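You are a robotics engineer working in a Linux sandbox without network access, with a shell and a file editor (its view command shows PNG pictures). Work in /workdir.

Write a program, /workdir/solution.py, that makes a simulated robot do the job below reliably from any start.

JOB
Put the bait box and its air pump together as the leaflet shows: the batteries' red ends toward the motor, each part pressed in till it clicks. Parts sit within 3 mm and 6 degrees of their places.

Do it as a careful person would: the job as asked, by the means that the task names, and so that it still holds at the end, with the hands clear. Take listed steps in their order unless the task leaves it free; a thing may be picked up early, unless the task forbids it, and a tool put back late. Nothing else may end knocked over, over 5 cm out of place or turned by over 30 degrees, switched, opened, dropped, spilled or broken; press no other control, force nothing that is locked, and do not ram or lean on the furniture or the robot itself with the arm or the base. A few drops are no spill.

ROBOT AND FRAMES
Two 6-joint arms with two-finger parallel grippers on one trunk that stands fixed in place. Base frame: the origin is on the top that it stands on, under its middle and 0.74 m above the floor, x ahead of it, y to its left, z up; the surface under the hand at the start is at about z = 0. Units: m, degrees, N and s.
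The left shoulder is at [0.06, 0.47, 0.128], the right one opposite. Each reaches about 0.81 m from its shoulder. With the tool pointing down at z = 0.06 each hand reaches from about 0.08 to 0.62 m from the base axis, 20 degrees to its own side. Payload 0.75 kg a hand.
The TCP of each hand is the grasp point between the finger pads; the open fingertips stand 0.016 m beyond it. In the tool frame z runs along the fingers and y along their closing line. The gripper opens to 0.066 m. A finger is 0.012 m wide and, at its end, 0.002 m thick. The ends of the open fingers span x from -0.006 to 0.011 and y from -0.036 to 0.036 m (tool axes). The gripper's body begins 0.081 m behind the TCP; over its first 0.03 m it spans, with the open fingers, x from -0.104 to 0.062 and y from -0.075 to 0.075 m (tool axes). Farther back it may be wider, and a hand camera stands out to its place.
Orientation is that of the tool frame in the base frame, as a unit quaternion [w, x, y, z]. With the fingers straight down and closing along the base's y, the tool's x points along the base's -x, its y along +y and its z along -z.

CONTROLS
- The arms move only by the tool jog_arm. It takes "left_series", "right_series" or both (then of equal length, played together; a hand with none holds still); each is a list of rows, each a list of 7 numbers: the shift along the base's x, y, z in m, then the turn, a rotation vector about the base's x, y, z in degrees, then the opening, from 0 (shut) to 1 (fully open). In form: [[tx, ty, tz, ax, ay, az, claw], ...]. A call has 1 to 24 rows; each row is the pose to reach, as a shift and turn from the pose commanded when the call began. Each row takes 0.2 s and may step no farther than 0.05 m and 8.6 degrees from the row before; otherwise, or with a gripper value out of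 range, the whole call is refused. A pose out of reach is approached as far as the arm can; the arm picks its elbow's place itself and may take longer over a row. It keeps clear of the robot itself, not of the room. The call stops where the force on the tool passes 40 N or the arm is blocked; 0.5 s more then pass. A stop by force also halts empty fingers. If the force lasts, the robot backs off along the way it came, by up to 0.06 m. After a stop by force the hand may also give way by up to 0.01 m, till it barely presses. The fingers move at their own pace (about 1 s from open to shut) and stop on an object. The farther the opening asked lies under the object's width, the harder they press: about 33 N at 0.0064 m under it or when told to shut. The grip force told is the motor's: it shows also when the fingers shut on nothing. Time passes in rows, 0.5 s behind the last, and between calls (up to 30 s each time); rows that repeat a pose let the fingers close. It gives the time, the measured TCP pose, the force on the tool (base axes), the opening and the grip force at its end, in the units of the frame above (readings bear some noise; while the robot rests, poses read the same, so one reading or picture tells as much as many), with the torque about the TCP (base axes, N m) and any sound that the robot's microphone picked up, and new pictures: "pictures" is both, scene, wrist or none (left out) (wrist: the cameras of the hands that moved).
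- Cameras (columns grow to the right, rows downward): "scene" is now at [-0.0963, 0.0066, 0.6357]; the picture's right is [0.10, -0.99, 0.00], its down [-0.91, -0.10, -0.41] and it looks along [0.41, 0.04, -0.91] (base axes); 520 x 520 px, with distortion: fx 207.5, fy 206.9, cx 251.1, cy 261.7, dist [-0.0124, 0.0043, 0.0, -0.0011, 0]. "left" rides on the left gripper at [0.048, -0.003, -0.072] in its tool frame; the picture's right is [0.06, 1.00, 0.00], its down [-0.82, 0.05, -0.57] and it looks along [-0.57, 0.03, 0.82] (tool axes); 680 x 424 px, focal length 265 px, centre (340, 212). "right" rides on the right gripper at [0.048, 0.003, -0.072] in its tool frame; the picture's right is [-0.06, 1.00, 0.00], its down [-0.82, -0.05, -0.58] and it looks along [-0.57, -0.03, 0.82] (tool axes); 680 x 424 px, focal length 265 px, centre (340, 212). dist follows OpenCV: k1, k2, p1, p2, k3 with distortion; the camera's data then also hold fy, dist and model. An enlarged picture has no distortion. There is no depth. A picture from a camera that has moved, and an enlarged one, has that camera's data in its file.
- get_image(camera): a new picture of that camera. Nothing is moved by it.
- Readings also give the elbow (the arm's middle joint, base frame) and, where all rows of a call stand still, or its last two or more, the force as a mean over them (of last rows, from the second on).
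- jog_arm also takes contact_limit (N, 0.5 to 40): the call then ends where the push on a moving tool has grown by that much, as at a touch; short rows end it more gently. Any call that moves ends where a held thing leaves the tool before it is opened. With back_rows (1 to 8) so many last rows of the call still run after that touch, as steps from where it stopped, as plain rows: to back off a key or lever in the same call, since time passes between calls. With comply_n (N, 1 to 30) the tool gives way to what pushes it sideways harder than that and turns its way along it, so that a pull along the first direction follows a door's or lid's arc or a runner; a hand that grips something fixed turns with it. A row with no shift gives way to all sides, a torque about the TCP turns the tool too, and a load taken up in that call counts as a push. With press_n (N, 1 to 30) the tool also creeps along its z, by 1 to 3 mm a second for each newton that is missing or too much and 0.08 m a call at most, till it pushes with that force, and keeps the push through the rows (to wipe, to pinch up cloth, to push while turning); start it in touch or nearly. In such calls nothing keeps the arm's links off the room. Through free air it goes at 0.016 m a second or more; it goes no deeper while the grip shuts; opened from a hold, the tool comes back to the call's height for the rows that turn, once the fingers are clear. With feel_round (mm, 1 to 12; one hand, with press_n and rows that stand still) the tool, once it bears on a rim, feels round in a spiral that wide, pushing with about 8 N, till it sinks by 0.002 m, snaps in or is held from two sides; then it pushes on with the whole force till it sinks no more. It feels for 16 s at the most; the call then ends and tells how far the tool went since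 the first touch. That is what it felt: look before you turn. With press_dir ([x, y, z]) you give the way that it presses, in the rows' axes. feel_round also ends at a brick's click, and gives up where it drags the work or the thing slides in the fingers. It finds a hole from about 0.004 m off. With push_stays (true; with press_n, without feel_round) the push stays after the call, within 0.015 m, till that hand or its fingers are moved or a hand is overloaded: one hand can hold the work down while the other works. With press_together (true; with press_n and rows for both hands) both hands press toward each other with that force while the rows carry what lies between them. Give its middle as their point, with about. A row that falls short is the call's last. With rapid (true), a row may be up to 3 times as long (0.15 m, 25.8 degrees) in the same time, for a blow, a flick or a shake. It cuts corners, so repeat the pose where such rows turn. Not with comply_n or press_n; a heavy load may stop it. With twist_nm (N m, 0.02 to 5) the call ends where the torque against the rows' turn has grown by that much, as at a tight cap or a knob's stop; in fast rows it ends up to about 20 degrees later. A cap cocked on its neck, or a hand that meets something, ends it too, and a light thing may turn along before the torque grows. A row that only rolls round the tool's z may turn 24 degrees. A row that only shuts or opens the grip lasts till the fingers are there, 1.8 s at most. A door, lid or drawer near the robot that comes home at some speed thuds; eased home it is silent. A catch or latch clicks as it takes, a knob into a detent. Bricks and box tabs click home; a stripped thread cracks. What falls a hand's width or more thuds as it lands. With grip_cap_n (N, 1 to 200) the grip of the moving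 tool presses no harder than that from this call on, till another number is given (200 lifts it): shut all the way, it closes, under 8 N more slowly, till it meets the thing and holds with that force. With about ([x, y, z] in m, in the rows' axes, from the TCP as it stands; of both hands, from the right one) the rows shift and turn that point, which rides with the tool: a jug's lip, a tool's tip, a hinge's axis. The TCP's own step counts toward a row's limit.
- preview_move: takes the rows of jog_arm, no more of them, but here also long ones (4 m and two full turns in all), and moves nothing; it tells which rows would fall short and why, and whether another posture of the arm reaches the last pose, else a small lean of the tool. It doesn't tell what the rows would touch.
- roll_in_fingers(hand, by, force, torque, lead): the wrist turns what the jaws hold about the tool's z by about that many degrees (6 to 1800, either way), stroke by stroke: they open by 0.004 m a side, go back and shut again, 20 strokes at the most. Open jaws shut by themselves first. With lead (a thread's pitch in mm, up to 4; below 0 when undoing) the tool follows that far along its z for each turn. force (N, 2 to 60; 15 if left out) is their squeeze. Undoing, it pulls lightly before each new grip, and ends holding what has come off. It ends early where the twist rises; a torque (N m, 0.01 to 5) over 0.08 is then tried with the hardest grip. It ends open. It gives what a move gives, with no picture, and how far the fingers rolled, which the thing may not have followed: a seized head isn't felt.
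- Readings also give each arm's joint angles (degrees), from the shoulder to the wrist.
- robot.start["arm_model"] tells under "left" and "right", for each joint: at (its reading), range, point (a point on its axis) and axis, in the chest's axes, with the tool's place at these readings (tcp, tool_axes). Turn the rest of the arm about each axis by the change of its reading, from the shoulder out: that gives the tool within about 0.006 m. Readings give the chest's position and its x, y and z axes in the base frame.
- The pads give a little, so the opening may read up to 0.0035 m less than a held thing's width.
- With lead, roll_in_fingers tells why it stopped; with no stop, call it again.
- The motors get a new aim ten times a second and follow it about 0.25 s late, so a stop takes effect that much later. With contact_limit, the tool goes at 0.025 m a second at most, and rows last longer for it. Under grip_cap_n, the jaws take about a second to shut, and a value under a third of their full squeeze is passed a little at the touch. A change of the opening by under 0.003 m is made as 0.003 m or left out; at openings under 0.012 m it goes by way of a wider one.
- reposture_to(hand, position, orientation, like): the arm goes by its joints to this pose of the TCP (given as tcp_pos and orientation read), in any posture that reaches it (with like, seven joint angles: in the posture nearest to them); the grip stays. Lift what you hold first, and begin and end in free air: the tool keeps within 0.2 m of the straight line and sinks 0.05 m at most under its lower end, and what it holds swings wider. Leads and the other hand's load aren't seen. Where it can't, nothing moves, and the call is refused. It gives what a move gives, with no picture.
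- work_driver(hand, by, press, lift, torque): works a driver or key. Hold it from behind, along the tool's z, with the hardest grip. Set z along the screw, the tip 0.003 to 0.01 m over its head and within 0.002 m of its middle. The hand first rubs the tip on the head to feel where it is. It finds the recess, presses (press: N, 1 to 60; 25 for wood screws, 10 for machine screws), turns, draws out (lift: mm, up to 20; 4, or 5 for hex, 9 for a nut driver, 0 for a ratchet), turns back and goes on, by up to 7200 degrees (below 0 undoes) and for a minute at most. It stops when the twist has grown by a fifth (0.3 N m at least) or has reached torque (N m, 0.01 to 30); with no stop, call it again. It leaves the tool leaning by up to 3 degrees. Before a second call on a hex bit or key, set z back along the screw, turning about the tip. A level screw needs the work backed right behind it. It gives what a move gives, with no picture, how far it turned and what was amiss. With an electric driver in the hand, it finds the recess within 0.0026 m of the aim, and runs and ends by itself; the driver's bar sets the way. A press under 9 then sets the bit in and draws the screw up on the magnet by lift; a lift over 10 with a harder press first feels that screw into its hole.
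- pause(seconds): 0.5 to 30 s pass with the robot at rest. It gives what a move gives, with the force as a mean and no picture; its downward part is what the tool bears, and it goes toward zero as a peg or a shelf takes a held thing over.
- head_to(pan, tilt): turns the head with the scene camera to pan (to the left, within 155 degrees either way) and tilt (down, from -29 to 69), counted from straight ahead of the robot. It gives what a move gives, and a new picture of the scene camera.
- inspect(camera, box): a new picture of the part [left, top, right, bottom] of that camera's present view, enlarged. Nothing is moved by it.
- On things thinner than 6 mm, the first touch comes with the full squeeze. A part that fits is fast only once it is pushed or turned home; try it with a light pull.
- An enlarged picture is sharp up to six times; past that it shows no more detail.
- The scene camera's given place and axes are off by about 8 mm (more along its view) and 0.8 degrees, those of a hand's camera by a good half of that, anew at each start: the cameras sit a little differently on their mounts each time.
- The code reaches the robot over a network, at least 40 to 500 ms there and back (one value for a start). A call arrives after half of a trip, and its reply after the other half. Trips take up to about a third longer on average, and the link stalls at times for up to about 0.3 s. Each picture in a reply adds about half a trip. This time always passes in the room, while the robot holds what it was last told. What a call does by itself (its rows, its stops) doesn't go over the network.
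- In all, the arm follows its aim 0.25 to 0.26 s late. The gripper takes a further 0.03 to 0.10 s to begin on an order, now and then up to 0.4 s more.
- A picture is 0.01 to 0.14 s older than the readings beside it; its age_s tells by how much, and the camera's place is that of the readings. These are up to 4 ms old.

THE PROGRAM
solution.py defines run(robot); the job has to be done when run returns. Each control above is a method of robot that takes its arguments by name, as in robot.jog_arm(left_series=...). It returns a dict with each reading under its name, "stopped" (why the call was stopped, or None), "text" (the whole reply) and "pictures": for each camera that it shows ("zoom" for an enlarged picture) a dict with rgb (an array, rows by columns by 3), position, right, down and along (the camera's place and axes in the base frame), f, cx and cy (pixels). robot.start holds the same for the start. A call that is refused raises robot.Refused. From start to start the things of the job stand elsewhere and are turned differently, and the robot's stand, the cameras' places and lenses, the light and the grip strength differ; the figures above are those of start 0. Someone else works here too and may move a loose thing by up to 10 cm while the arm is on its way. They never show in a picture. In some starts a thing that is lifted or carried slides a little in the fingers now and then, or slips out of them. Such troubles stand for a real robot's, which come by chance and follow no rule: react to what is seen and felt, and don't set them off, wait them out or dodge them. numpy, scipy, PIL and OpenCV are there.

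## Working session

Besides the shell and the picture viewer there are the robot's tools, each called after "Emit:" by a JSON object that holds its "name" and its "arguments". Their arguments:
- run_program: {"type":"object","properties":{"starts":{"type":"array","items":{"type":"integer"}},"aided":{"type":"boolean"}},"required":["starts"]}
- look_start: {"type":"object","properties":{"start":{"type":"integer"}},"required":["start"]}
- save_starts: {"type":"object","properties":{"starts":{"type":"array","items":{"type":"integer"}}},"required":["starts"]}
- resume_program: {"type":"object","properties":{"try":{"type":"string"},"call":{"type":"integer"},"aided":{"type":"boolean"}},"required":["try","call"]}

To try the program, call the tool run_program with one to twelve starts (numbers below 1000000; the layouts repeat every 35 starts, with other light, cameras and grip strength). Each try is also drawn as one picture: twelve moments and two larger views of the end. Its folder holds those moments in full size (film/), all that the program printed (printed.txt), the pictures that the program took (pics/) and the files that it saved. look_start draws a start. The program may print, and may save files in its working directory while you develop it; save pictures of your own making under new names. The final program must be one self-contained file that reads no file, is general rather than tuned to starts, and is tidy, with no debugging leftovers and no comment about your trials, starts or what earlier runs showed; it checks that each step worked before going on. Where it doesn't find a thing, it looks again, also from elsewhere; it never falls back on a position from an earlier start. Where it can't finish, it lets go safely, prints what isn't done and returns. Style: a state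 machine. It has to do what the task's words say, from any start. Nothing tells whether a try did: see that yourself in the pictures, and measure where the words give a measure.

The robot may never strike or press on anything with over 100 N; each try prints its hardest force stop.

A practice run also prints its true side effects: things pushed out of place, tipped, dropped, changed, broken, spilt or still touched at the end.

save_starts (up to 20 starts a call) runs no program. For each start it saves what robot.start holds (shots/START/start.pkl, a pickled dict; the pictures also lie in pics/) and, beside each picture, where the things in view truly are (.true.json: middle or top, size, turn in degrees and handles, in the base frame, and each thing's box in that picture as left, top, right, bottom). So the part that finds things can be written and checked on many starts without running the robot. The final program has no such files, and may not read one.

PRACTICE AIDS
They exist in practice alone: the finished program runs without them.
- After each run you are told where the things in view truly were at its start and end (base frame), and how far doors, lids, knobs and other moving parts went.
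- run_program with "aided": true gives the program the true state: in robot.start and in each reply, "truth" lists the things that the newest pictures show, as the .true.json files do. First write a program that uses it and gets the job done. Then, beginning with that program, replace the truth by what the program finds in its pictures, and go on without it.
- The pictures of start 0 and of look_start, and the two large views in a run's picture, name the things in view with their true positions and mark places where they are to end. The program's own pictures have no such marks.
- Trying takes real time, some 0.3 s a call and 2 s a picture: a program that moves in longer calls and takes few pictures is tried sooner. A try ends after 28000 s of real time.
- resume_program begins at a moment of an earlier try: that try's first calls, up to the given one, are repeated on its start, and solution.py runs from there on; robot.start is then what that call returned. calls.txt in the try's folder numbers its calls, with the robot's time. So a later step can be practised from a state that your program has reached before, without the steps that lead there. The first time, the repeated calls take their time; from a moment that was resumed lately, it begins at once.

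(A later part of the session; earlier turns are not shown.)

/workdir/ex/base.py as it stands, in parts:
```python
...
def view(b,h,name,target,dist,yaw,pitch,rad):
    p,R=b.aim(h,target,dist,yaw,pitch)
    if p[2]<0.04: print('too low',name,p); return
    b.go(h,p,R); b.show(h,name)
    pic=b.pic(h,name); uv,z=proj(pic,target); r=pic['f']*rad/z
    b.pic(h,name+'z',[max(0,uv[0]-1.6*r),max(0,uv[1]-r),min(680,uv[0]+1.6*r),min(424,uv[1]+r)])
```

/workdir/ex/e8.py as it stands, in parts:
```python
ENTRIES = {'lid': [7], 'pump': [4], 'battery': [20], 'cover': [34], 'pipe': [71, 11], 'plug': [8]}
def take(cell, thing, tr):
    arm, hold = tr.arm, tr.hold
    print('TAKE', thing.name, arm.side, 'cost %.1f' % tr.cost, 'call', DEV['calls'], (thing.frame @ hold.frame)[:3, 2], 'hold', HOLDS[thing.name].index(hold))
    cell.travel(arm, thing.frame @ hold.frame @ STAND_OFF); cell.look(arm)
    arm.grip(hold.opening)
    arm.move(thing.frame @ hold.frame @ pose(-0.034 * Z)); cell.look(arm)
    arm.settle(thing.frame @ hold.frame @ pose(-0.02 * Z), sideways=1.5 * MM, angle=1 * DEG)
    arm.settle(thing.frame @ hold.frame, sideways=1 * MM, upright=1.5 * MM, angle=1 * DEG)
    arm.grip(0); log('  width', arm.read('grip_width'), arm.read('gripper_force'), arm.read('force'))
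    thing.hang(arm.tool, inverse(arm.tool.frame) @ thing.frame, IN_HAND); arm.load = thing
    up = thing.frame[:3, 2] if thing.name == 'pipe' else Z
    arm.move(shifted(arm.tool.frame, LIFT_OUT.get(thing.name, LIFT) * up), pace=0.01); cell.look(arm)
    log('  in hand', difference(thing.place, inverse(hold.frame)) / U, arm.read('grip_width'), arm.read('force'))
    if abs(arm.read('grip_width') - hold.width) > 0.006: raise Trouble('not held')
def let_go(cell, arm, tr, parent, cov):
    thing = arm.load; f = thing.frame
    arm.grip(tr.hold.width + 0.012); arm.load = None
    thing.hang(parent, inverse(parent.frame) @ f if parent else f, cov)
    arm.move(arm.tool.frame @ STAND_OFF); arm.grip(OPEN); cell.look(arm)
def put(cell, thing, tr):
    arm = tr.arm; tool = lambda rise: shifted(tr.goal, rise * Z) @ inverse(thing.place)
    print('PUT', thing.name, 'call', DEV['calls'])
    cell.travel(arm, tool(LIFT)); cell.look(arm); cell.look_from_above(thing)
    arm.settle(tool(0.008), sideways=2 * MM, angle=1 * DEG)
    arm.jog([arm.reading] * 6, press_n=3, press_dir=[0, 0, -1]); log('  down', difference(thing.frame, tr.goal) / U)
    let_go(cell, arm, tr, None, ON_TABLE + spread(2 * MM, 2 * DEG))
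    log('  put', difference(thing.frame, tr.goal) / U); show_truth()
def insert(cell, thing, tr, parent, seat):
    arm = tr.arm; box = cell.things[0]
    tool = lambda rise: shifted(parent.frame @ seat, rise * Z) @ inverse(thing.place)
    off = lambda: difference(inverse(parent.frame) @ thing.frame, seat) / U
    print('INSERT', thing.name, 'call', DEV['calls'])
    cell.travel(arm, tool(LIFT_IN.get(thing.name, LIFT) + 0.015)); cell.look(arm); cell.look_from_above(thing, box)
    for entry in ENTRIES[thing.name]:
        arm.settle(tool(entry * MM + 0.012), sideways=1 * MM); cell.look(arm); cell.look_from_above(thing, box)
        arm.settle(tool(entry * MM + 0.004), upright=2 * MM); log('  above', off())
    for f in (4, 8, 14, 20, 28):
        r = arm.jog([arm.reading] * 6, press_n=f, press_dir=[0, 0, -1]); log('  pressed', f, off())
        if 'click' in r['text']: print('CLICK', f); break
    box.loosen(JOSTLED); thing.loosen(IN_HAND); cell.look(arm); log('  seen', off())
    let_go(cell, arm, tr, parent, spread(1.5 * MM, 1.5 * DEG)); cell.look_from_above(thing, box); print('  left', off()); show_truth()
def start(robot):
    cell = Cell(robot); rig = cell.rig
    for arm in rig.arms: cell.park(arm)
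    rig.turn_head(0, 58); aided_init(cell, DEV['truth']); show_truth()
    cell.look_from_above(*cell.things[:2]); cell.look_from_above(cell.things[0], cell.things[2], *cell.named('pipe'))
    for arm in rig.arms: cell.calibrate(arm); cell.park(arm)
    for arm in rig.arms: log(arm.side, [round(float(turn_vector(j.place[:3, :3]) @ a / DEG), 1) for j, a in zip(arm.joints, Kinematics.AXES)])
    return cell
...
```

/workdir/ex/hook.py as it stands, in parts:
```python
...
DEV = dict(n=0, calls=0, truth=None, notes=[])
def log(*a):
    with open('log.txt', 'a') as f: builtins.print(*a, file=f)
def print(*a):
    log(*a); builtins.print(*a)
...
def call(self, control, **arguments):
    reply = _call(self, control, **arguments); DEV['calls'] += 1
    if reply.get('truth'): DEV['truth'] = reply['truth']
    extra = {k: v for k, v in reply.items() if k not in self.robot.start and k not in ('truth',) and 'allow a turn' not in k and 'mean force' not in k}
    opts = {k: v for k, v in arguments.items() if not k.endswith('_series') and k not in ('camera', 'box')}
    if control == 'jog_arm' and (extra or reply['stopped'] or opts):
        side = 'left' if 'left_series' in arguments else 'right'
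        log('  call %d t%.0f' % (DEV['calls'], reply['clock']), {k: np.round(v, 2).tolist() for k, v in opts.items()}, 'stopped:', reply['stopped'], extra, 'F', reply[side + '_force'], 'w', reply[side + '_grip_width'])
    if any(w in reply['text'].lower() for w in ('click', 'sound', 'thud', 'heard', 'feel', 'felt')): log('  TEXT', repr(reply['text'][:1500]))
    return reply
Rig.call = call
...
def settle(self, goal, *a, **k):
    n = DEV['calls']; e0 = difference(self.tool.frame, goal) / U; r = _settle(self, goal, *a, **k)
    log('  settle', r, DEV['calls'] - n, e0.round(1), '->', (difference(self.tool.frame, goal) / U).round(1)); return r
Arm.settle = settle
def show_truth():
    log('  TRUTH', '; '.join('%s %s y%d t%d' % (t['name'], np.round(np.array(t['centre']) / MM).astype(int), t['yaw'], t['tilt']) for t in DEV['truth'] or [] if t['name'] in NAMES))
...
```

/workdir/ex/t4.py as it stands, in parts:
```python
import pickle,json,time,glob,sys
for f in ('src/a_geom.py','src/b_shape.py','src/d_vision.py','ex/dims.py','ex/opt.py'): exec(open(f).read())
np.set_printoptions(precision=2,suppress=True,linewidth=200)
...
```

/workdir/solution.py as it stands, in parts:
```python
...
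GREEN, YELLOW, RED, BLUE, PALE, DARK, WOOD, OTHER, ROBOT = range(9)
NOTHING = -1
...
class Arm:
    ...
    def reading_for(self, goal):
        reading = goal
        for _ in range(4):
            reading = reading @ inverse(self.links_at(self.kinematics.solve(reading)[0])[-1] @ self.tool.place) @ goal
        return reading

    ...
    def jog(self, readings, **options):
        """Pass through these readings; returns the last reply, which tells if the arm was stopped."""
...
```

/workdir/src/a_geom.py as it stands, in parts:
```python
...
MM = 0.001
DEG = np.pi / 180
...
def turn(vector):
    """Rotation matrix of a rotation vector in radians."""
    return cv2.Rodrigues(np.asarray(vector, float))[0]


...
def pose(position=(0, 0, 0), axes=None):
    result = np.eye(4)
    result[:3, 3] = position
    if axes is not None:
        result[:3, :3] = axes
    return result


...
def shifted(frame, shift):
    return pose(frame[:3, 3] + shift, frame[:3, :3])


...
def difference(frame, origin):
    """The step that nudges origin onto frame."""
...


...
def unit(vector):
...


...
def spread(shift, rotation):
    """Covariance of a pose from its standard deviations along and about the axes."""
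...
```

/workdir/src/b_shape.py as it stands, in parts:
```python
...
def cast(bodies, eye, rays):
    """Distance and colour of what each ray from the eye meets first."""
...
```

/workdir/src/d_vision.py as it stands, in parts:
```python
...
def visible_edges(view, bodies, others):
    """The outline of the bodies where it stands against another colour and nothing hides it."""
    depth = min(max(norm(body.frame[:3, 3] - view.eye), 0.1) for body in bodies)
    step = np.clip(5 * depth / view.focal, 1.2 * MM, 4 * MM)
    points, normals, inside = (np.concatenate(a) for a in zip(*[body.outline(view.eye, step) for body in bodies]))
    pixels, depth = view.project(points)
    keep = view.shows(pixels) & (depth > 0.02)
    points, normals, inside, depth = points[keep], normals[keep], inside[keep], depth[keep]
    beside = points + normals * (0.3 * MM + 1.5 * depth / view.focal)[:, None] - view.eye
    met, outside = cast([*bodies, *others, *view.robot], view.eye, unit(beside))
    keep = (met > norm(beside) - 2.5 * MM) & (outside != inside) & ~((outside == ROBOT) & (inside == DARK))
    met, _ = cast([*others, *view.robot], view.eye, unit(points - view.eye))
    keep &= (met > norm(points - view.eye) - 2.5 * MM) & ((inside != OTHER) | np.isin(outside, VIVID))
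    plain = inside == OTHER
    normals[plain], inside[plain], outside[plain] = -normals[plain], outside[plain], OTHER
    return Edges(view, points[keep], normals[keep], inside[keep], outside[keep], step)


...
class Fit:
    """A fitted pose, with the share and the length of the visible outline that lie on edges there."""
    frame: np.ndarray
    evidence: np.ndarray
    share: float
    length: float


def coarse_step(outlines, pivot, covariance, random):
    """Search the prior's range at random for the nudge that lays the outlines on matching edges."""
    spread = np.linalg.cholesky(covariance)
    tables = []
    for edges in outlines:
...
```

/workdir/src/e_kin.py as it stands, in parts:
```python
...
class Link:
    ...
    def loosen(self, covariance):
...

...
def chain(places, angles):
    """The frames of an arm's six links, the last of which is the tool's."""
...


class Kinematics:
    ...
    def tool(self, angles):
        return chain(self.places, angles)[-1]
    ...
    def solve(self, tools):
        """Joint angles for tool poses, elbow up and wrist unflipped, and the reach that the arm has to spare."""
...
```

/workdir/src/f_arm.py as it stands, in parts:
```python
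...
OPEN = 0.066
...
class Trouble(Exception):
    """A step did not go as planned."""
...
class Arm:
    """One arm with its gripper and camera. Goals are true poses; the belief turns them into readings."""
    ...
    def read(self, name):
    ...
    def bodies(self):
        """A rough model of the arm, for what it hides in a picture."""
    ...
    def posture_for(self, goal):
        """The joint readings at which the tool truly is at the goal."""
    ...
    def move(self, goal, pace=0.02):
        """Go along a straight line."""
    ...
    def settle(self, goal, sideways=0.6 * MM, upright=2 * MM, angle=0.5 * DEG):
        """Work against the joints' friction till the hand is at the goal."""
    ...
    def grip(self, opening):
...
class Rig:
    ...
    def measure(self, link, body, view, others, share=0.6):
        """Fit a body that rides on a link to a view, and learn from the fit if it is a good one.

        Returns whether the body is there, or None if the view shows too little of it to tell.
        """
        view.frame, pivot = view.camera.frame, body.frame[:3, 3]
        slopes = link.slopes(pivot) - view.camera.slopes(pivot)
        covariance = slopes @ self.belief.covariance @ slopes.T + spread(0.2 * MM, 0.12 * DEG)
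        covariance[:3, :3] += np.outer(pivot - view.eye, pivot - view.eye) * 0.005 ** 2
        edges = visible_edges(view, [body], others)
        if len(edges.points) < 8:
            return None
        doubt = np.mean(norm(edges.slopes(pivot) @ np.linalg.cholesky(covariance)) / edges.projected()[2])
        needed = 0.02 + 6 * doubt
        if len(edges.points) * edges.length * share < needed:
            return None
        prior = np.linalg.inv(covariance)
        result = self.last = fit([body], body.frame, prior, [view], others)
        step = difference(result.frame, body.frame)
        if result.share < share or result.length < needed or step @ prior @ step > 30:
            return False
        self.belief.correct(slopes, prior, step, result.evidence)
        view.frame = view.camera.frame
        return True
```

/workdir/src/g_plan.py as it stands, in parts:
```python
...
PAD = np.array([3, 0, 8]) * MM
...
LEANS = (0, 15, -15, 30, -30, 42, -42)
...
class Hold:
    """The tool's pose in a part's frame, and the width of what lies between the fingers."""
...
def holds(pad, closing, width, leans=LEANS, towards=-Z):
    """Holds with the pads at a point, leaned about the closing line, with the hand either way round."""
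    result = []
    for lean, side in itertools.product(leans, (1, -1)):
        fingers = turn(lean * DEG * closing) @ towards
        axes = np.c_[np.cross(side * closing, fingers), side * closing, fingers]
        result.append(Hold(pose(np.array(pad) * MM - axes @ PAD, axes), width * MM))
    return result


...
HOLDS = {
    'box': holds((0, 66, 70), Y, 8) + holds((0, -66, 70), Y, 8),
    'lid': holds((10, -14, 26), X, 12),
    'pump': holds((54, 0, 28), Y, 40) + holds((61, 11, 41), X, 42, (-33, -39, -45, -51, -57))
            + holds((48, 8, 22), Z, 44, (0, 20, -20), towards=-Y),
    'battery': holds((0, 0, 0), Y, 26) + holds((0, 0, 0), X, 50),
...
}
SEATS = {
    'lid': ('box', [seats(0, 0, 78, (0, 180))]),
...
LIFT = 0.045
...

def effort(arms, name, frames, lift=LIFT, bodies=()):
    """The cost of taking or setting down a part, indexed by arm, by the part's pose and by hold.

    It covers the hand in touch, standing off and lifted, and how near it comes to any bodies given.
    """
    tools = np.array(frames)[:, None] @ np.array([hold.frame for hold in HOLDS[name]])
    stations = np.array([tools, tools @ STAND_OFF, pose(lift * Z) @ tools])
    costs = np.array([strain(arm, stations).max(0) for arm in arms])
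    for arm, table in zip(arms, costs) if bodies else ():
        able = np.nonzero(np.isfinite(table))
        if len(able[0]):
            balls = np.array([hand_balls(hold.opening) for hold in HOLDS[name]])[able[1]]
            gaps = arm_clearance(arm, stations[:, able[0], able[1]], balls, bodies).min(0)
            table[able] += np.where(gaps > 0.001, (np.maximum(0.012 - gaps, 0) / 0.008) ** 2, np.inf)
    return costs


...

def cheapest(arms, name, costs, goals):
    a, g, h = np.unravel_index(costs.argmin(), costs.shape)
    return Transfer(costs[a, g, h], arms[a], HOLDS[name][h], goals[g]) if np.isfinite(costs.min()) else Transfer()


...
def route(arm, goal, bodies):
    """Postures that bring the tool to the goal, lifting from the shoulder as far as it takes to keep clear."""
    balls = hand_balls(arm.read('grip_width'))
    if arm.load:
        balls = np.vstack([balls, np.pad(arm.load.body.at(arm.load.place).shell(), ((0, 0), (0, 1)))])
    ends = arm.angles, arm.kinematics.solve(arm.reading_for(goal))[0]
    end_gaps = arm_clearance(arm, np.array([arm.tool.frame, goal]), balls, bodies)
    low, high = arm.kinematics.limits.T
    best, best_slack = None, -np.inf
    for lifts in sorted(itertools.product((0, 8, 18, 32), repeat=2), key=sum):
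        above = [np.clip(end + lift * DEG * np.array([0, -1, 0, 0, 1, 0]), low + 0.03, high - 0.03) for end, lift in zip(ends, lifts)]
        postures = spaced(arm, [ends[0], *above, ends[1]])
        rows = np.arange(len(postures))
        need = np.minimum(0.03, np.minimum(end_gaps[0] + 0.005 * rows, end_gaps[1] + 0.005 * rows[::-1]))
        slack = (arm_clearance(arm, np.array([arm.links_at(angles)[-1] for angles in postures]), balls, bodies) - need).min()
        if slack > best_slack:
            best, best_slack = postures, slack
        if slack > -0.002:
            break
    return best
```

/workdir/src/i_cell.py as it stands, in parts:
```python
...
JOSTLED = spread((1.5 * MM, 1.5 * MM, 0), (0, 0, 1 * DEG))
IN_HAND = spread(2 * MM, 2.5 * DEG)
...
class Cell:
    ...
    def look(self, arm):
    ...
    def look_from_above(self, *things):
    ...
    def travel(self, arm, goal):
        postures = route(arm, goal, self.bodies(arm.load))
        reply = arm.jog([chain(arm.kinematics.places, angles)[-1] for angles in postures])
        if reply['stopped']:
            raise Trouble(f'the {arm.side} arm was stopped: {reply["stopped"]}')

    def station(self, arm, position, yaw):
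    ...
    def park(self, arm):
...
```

View /workdir/v/a.png

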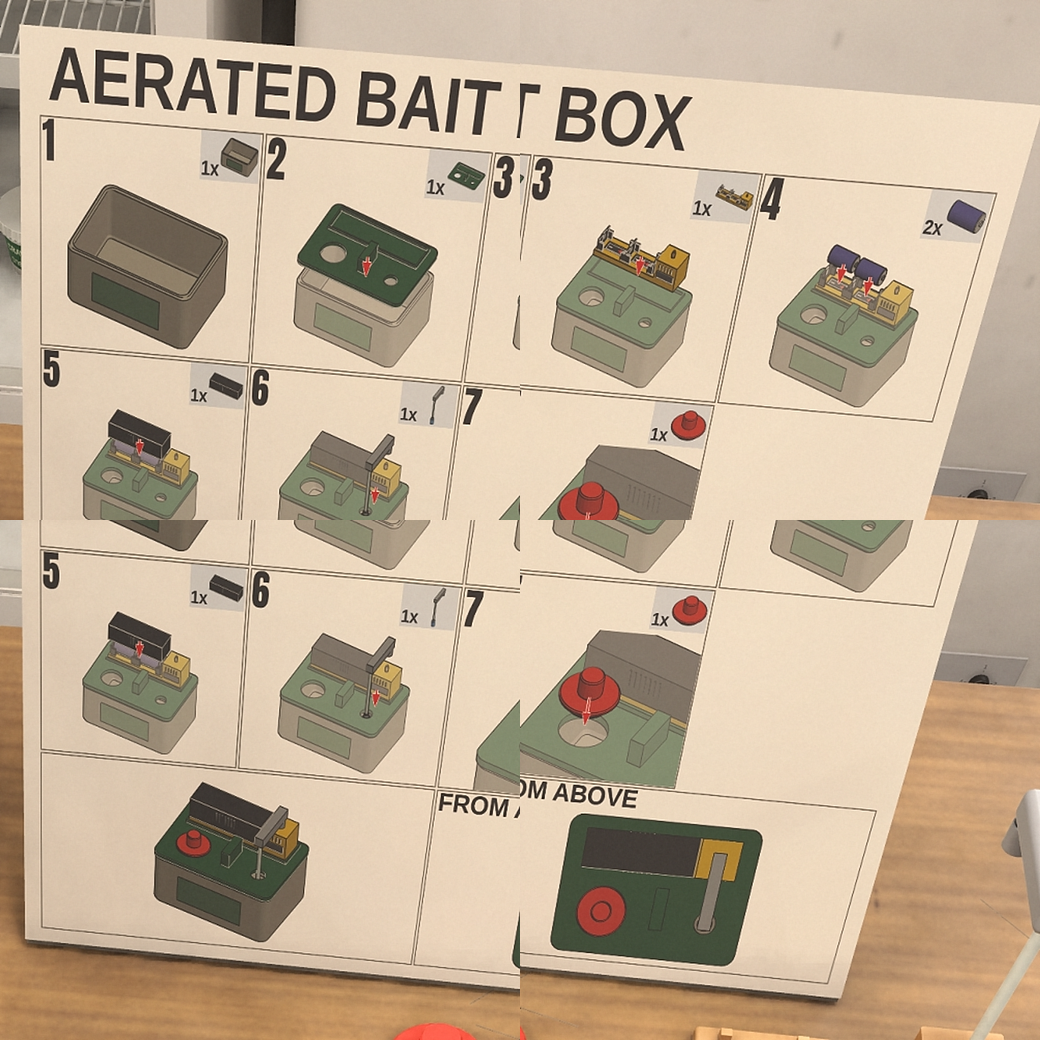

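View /workdir/v/b.png

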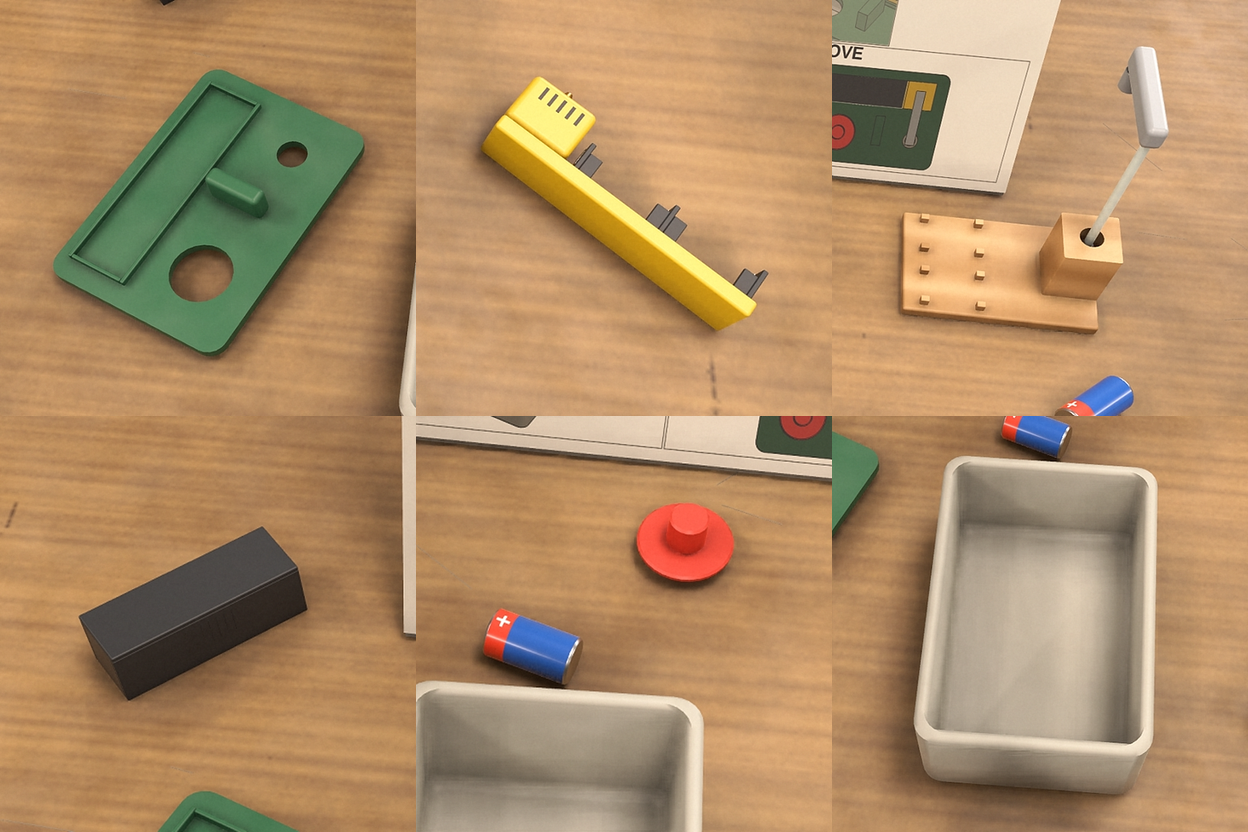

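```bash
cd /workdir && cat ex/e1.py; cat runs/001_start0/printed.txt | cut -c1-1500 | tail -30; grep -h "out of reach" runs/011*/log.txt | cut -c1-100 | head -3; grep -h -o "out of reach.\{0,300\}" runs/011*/log.txt | head -8; grep -h -o ".\{200\}out of reach" runs/011*/log.txt | head -8
```

```text
def run(robot):
    b=Bot(robot)
    r=b.jog('right',[0,0,-0.03]); print(r['text']); print({k:v for k,v in r.items() if k not in('pictures','text','truth')})
    pump=[0.132,-0.223,0.02]
    k=0
    for yaw,pitch,dist in [(145,0,0.2),(100,0,0.2),(55,0,0.2),(0,0,0.2),(-35,0,0.2),(-35,25,0.2),(-35,45,0.22)]:
        p,R=b.aim('right',pump,dist,yaw,pitch)
        b.go('right',p,R); print(p); b.show('right'); b.go('right',p,R); b.show('right')
        b.pic('right','pump%d'%k); b.pic('right','pumpz%d'%k,[190,0,490,200]); k+=1
    p,R=b.aim('right',[0.2,-0.3,0.1],0.25,0,0); b.go('right',p,R)
    lid=[0.264,0.24,0.01]; k=0
    for yaw,pitch,dist in [(-22,0,0.25),(-112,0,0.25),(-60,20,0.25)]:
        p,R=b.aim('left',lid,dist,yaw,pitch)
        b.go('left',p,R); print(p); b.show('left'); b.go('left',p,R); b.show('left')
        b.pic('left','lid%d'%k); b.pic('left','lidz%d'%k,[190,0,490,200]); k+=1
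    print(b.r.preview_move(left_series=[[0.5,0,0,0,0,0,1]])['text'])
left_grip_width 0.0659
left_gripper_force 0.1
left_joint angles [0.2, -3.8, 0.0, 99.2, -0.1, 85.4, 0.1]
left_elbow [0.099, 0.4699, 0.431]
right_tcp_pos [0.2918, -0.4403, 0.3692]
right_orientation [-0.006, -0.001, 1.0, 0.0]
right_force [0.7, 0.2, 0.1]
right_ft_torque [0.0, 0.0, -0.01]
right_grip_width 0.0659
right_gripper_force 0.1
right_joint angles [7.3, -17.1, 0.0, 80.0, 0.1, 117.8, 7.2]
right_elbow [0.0289, -0.4739, 0.4321]
chest position [0.0, -0.0002, 0.128]
chest axes [[1.0, 0.0004, 0.0], [-0.0004, 1.0, 0.0], [0.0, 0.0, 1.0]]
head pan, tilt [6.0, 65.7]
truth [{'name': 'bait box', 'centre': [0.191, 0.009, 0.043], 'size': [0.2, 0.14, 0.085], 'yaw': -178.0, 'tilt': 0, 'foot_top_z': [0.0, 0.085]}, {'name': 'bait box lid', 'centre': [0.264, 0.24, 0.019], 'size': [0.202, 0.142, 0.038], 'yaw': -22.0, 'tilt': 0, 'foot_top_z': [0.0, 0.038]}, {'name': 'air pump', 'centre': [0.132, -0.223, 0.02], 'size': [0.164, 0.04, 0.055], 'yaw': 55.0, 'tilt': 90, 'foot_top_z': [0.0, 0.04]}, {'name': 'battery', 'centre': [0.365, 0.028, 0.013], 'size': [0.05, 0.026, 0.026], 'yaw': 72.0, 'tilt': 0, 'foot_top_z': [0.0, 0.026]}, {'name': 'battery', 'centre': [0.313, -0.291, 0.013], 'size': [0.05, 0.026, 0.026], 'yaw': 130.0, 'tilt': 43, 'foot_top_z': [-0.005, 0.031]}, {'name': 'battery cover', 'centre': [0.503, 0.295, 0.017], 'size': [0.12, 0.04, 0.033], 'yaw': -48.0, 'tilt': 0, 'foot_top_z': [0.0, 0.033]}, {'name': 'air pipe', 'centre': [0.464, -0.286, 0.077], 'size': [0.016, 0.081, 0.14], 'yaw': -91.0, 'tilt': 3, 'foot_top_z': [0.005, 0.149]}, {'name': 'hatch plug', 'centre': [0.448, -0.051, 0.015], 'size': [0.054, 0.054, 0.029], 'yaw': 121.0, 'tilt': 0, 'foot_top_z': [0.0, 0.029]}, {'name': 'parts stand', 'centre': [0.43,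 -0.235, 0.025], 'size': [0.14, 0.09, 0.05], 'yaw': -91.0, 'tilt': 0, 'foot_top_z': [0.0, 0.05]}]
arm_model {'left': {'at': [0.16, -3.83, 0.0, 99.24, -0.07, 85.43, 0.09], 'range': [[-175.0, 175.0], [-104.0, 70.0], [0.0, 0.0], [2.0, 178.0], [-175.0, 175.0], [-105.0, 126.0], [-175.0, 175.0]], 'point': [[0.06, 0.47, -0.048], [0.06, 0.47, 0.0], [0.06, 0.47, 0.0], [0.0994, 0.4699, 0.3033], [0.2985, 0.4694, 0.2845], [0.3981, 0.4691, 0.275], [0.3965, 0.4692, 0.1703]], 'axis': [[0.0, 0.0, -1.0], [0.0027, 1.0, 0.0], [0.0, 0.0, 0.0], [0.0027, 1.0, 0.0], [-0.9955, 0.0027, 0.0944], [0.0028, 1.0, 0.0013], [0.0148, -0.0013, 0.9999]], 'slides': [False, False, False, False, False, False, False], 'tcp': [0.3952, 0.4693, 0.0753], 'tool_axes': [[-0.9999, 0.0004, 0.014], [0.0004, 1.0, 0.0013], [-0.014, 0.0013, -0.9999]]}, 'right': {'at': [7.25, -17.07, 0.0, 80.0, 0.11, 117.79, 7.19], 'range': [[-175.0, 175.0], [-104.0, 70.0], [0.0, 0.0], [2.0, 178.0], [-175.0, 175.0], [-105.0, 126.0], [-175.0, 175.0]], 'point': [[0.06, -0.47, -0.048], [0.06, -0.47, 0.0], [0.06, -0.47, 0.0], [0.0291, -0.4739, 0.3043], [0.2057, -0.4515, 0.3953], [0.2941, -0.4402, 0.4409], [0.2927, -0.4402, 0.3361]], 'axis': [[0.0, 0.0, 1.0], [-0.1263, 0.992, 0.0], [0.0, 0.0, 0.0], [-0.1263, 0.992, 0.0], [0.8833, 0.1124, 0.4552], [-0.1271, 0.9919, 0.0017], [-0.0126, 0.0001, -0.9999]], 'slides': [False, False, False, False, False, False, False], 'tcp': [0.2916, -0.4402, 0.2411], 'tool_axes': [[-0.9999, -0.0013, 0.0118], [-0.0013, 1.0, 0.0001], [-0.0118, 0.0001, -0.9999]]}}
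{'scene': {'position': array([-0.0963,  0.0066,  0.6357]), 'right': array([ 0.1046, -0.9945,  0.    ]), 'down': array([-0.9067, -0.0953, -0.4108]), 'along': array([ 0.4086,  0.043 , -0.9117]), 'f': 207.5, 'cx': 251.1, 'cy': 261.7, 'fy': 206.9, 'dist': array([-0.0124,  0.0043,  0.    , -0.0011,  0.    ]), 'model': 'radial', 'age_s': 0.077, 'rgb': (520, 520, 3)}, 'right': {'position': array([ 0.244 , -0.4379,  0.4419]), 'right': array([ 0.059 ,  0.9982, -0.0014]), 'down': array([ 0.8234, -0.0478,  0.5655]), 'along': array([ 0.5644, -0.0345, -0.8248]), 'f': 265.2, 'cx': 340.0, 'cy': 212.0, 'age_s': 0.078, 'rgb': (424, 680, 3)}, 'left': {'position': array([0.3489, 0.4672, 0.2754]), 'right': array([-0.0591,  0.9982,  0.001 ]), 'down': array([0.8245, 0.0482, 0.5637]), 'along': array([ 0.5627,  0.0342, -0.8259]), 'f': 265.2, 'cx': 340.0, 'cy': 212.0, 'age_s': 0.071, 'rgb': (424, 680, 3)}}
['Refused', 'start']
leaf 3.43 times; it has an f, cx and cy of its own {'position': array([-0.0963,  0.0066,  0.6357]), 'right': array([ 0.1042, -0.9946,  0.    ]), 'down': array([-0.9067, -0.095 , -0.4108]), 'along': array([ 0.4086,  0.0428, -0.9117]), 'f': 712.5, 'cx': 124.1, 'cy': 665.0, 'age_s': 0.073, 'rgb': (520, 520, 3)}
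l1 7.37 times; it has an f, cx and cy of its own {'position': array([-0.0963,  0.0066,  0.6357]), 'right': array([ 0.1042, -0.9946,  0.    ]), 'down': array([-0.9067, -0.095 , -0.4108]), 'along': array([ 0.4086,  0.0428, -0.9117]), 'f': 1529.2, 'cx': 229.7, 'cy': 1294.6, 'age_s': 0.08, 'rgb': (520, 520, 3)}
l2 7.33 times; it has an f, cx and cy of its own {'position': array([-0.0963,  0.0066,  0.6357]), 'right': array([ 0.1042, -0.9946,  0.    ]), 'down': array([-0.9067, -0.095 , -0.4108]), 'along': array([ 0.4086,  0.0428, -0.9117]), 'f': 1521.9, 'cx': -250.5, 'cy': 1291.2, 'age_s': 0.087, 'rgb': (520, 520, 3)}
l3 7.40 times; it has an f, cx and cy of its own {'position': array([-0.0963,  0.0066,  0.6357]), 'right': array([ 0.1042, -0.9946,  0.    ]), 'down': array([-0.9067, -0.095 , -0.4108]), 'along': array([ 0.4086,  0.0428, -0.9117]), 'f': 1534.7, 'cx': 229.9, 'cy': 979.9, 'age_s': 0.094, 'rgb': (520, 520, 3)}
l4 7.34 times; it has an f, cx and cy of its own {'position': array([-0.0963,  0.0066,  0.6357]), 'right': array([ 0.1042, -0.9946,  0.    ]), 'down': array([-0.9067, -0.095 , -0.4108]), 'along': array([ 0.4086,  0.0428, -0.9117]), 'f': 1523.7, 'cx': -249.6, 'cy': 957.6, 'age_s': 0.091, 'rgb': (520, 520, 3)}
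lid 6.08 times; it has an f, cx and cy of its own {'position': array([-0.0963,  0.0066,  0.6357]), 'right': array([ 0.1042, -0.9946,  0.    ]), 'down': array([-0.9067, -0.095 , -0.4108]), 'along': array([ 0.4086,  0.0428, -0.9117]), 'f': 1261.7, 'cx': 616.8, 'cy': 407.9, 'age_s': 0.074, 'rgb': (520, 520, 3)}
box 6.09 times; it has an f, cx and cy of its own {'position': array([-0.0963,  0.0066,  0.6357]), 'right': array([ 0.1042, -0.9946,  0.    ]), 'down': array([-0.9067, -0.095 , -0.4108]), 'along': array([ 0.4086,  0.0428, -0.9117]), 'f': 1264.2, 'cx': 220.5, 'cy': 285.7, 'age_s': 0.081, 'rgb': (520, 520, 3)}
pump 6.87 times; it has an f, cx and cy of its own {'position': array([-0.0963,  0.0066,  0.6357]), 'right': array([ 0.1042, -0.9946,  0.    ]), 'down': array([-0.9067, -0.095 , -0.4108]), 'along': array([ 0.4086,  0.0428, -0.9117]), 'f': 1425.1, 'cx': -267.6, 'cy': 81.1, 'age_s': 0.074, 'rgb': (520, 520, 3)}
stand 6.42 times; it has an f, cx and cy of its own {'position': array([-0.0963,  0.0066,  0.6357]), 'right': array([ 0.1042, -0.9946,  0.    ]), 'down': array([-0.9067, -0.095 , -0.4108]), 'along': array([ 0.4086,  0.0428, -0.9117]), 'f': 1331.5, 'cx': -282.1, 'cy': 659.5, 'age_s': 0.068, 'rgb': (520, 520, 3)}
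cover 8.59 times; it has an f, cx and cy of its own {'position': array([-0.0963,  0.0066,  0.6357]), 'right': array([ 0.1042, -0.9946,  0.    ]), 'down': array([-0.9067, -0.095 , -0.4108]), 'along': array([ 0.4086,  0.0428, -0.9117]), 'f': 1783.3, 'cx': 743.2, 'cy': 923.0, 'age_s': 0.095, 'rgb': (520, 520, 3)}
bat 8.61 times; it has an f, cx and cy of its own {'position': array([-0.0963,  0.0066,  0.6357]), 'right': array([ 0.1042, -0.9946,  0.    ]), 'down': array([-0.9067, -0.095 , -0.4108]), 'along': array([ 0.4086,  0.0428, -0.9117]), 'f': 1785.8, 'cx': 96.3, 'cy': 663.9, 'age_s': 0.078, 'rgb': (520, 520, 3)}
  call 51 t104 {} stopped: None {'left hand out of reach, approached as far as the arm can': "row 1 
  call 68 t119 {} stopped: None {'right hand out of reach, approached as far as the arm can': "row 2
  call 69 t120 {} stopped: None {'right hand out of reach, approached as far as the arm can': "row 1
out of reach, approached as far as the arm can': "row 1 (row 1: the arm can't take that pose from this posture; short by 0.0 m and 3.0 degrees)"} F [0.6, -6.1, 1.9] w 0.0246
out of reach, approached as far as the arm can': "row 2 (row 2: the arm would meet the robot's body; short by 0.008 m and 0.0 degrees)"} F [-1.5, 0.2, 4.5] w 0.062
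out of reach, approached as far as the arm can': "row 1 (row 1: the arm would meet the robot's body; short by 0.008 m and 0.0 degrees)"} F [-1.2, -0.3, 3.8] w 0.062
out of reach, approached as far as the arm can': "row 1 (row 1: the arm would meet the robot's body; short by 0.008 m and 0.0 degrees)"} F [-1.4, 0.4, 3.9] w 0.062
out of reach, approached as far as the arm can': "row 1 (row 1: the arm would meet the robot's body; short by 0.007 m and 0.0 degrees)"} F [-1.0, 0.5, 3.8] w 0.062
out of reach, approached as far as the arm can': "row 1 (row 1: the arm would meet the robot's body; short by 0.008 m and 0.0 degrees)"} F [-1.6, -0.9, 3.4] w 0.062
out of reach, approached as far as the arm can': "row 1 (row 1: the arm would meet the robot's body; short by 0.008 m and 0.0 degrees)"} F [-1.7, -0.6, 3.0] w 0.062
out of reach, approached as far as the arm can': "row 1 (row 1: the arm would meet the robot's body; short by 0.007 m and 0.0 degrees)"} F [-0.8, -0.6, 2.7] w 0.062
```

```bash
cd /workdir && python3 - <<'EOF'
import re
p='src/g_plan.py'; s=open(p).read()
s=s.replace('''    frame: np.ndarray
    width: float

    @property
    def opening(self):
        return min(self.width + 0.02, OPEN)


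def holds(pad, closing, width, leans=LEANS, towards=-Z):
''','''    frame: np.ndarray
    width: float
    opening: float


def holds(pad, closing, width, leans=LEANS, towards=-Z, spare=20):
''')
s=s.replace('''result.append(Hold(pose(np.array(pad) * MM - axes @ PAD, axes), width * MM))
    return result
''','''result.append(Hold(pose(np.array(pad) * MM - axes @ PAD, axes), width * MM, min((width + spare) * MM, OPEN)))
    return result


def presses(x, y, z, yaws=range(0, 180, 30), opening=0):
    """Holds with the fingertips on a spot."""
    return [hold for yaw in yaws for hold in holds((x, y, z + 8), turn(yaw * DEG * Z) @ Y, opening, LEANS[:3], spare=0)]
''')
s=s.replace('''SEATS = {''','''PRESSES = {'lid': presses(10, -6, 38), 'pump': presses(3, 0, 10), 'battery': presses(0, 0, 12.4, [0], opening=8),
           'cover': presses(0, 0, 33.5), 'pipe': presses(0, 64, 140), 'plug': presses(0, 0, 29)}
SEATS = {''',1)
s=s.replace('def effort(arms, name, frames, lift=LIFT, bodies=()):','def effort(arms, choices, frames, lift=LIFT, bodies=()):')
s=s.replace('for hold in HOLDS[name]])\n    stations','for hold in choices])\n    stations')
s=s.replace('for hold in HOLDS[name]])[able[1]]','for hold in choices])[able[1]]')
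s=s.replace('def cheapest(arms, name, costs, goals):','def cheapest(arms, choices, costs, goals):').replace('HOLDS[name][h], goals[g])','choices[h], goals[g])')
s=re.sub(r"(effort|cheapest)\(arms, name,",r"\1(arms, HOLDS[name],",s)
s=re.sub(r"(effort|cheapest)\(arms, 'box',",r"\1(arms, HOLDS['box'],",s)
s=s.replace('arm.kinematics.solve(arm.reading_for(goal))[0]','arm.posture_for(goal)')
s=s.replace('low + 0.03, high - 0.03)','np.minimum(low + 0.1, end), np.maximum(high - 0.1, end))')
open(p,'w').write(s)
p='src/i_cell.py'; s=open(p).read()
s=s.replace('''        postures = route(arm, goal, self.bodies(arm.load))
        reply = arm.jog([chain(arm.kinematics.places, angles)[-1] for angles in postures])
        if reply['stopped']:
            raise Trouble(f'the {arm.side} arm was stopped: {reply["stopped"]}')
''','''        arm.drive(route(arm, goal, self.bodies(arm.load)))
''')
open(p,'w').write(s)
p='src/f_arm.py'; s=open(p).read()
s=s.replace('result = self.last = fit','result = fit')
open(p,'w').write(s)
p='src/d_vision.py'; s=open(p).read()
s=s.replace('''    plain = inside == OTHER
''','''    own = cast(bodies, view.eye, unit(points - normals * 0.5 * MM - view.eye))[1]
    keep &= (own == inside) | (own == NOTHING)
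    plain = inside == OTHER
''')
open(p,'w').write(s)
p='ex/e8.py'; s=open(p).read()
s=s.replace("arm.jog([arm.reading] * 6, press_n=3, press_dir=[0, 0, -1]); log(","arm.sink(tool(0), 5); log(")
a=s.index("    for f in (4, 8, 14, 20, 28):"); b=s.index("def start(robot)")
s=s[:a]+'''    click = arm.sink(tool(0), 26, ENGAGED[thing.name] * MM); print('  sunk', click, off(), arm.read('force'))
    box.loosen(JOSTLED); thing.loosen(IN_HAND); cell.look(arm); log('  seen', off())
    let_go(cell, arm, tr, parent, spread(1.5 * MM, 1.5 * DEG)); cell.look_from_above(thing, box); print('  left', off()); show_truth()
    if not click and off()[2] < ENGAGED[thing.name]:
        c = PRESSES[thing.name]; pr = cheapest([arm], c, effort([arm], c, [thing.frame], LIFT, cell.bodies(thing)), [thing.frame])
        print('PRESS', pr.cost)
        if pr.arm:
            spot = lambda rise: shifted(thing.frame @ pr.hold.frame, rise * Z)
            cell.travel(arm, spot(0.05)); cell.look(arm); arm.grip(pr.hold.opening)
            arm.settle(spot(0.02), sideways=1.5 * MM); arm.settle(spot(0.006), sideways=1 * MM)
            click = arm.sink(spot(0), 30); arm.move(spot(0.06)); arm.grip(OPEN)
            box.loosen(JOSTLED); thing.loosen(IN_HAND); cell.look(arm); cell.look_from_above(thing, box); print('  pressed', click, off()); show_truth()
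'''+s[b:]
s=s.replace("def take(","ENGAGED = {'lid': 2.5, 'pump': 3, 'battery': 13, 'cover': 12, 'pipe': 8, 'plug': 6}\ndef take(",1)
s=s.replace("    for arm in rig.arms: cell.park(arm)\n","    for arm in rig.arms: cell.park(arm)\n    log(robot.preview_move(left_series=[[0.01,0,0,0,0,0,1]])); log(robot.preview_move(left_series=[[0.01,0,0,0,0,0,1],[-0.2,0,-0.25,0,0,0,1]]))\n",1)
open(p,'w').write(s)
p='ex/hook.py'; s=open(p).read()
s=s.replace("    if any(w in reply['text'].lower() for w in ('click', 'sound', 'thud', 'heard', 'feel', 'felt')): log('  TEXT', repr(reply['text'][:1500]))\n","")
s=s.replace("log('  settle', r, ","log('  settle', ")
s=s.replace("def show_truth","""_drive = Arm.drive
def drive(self, postures, push=None):
    r = _drive(self, postures, push)
    if DEV.get('sink') is not None: log('    push', None if push is None else round(push, 1), (difference(self.tool.frame, DEV['sink']) / U).round(1), self.read('force'), self.read('grip_width'))
    return r
Arm.drive = drive
_sink = Arm.sink
def sink(self, goal, *a, **k):
    DEV['sink'] = goal
    try: return _sink(self, goal, *a, **k)
    finally: DEV['sink'] = None
Arm.sink = sink
def show_truth""")
open(p,'w').write(s)
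EOF
./mk.sh ex/hook.py ex/e8.py
```

```text
1328 solution.py
```

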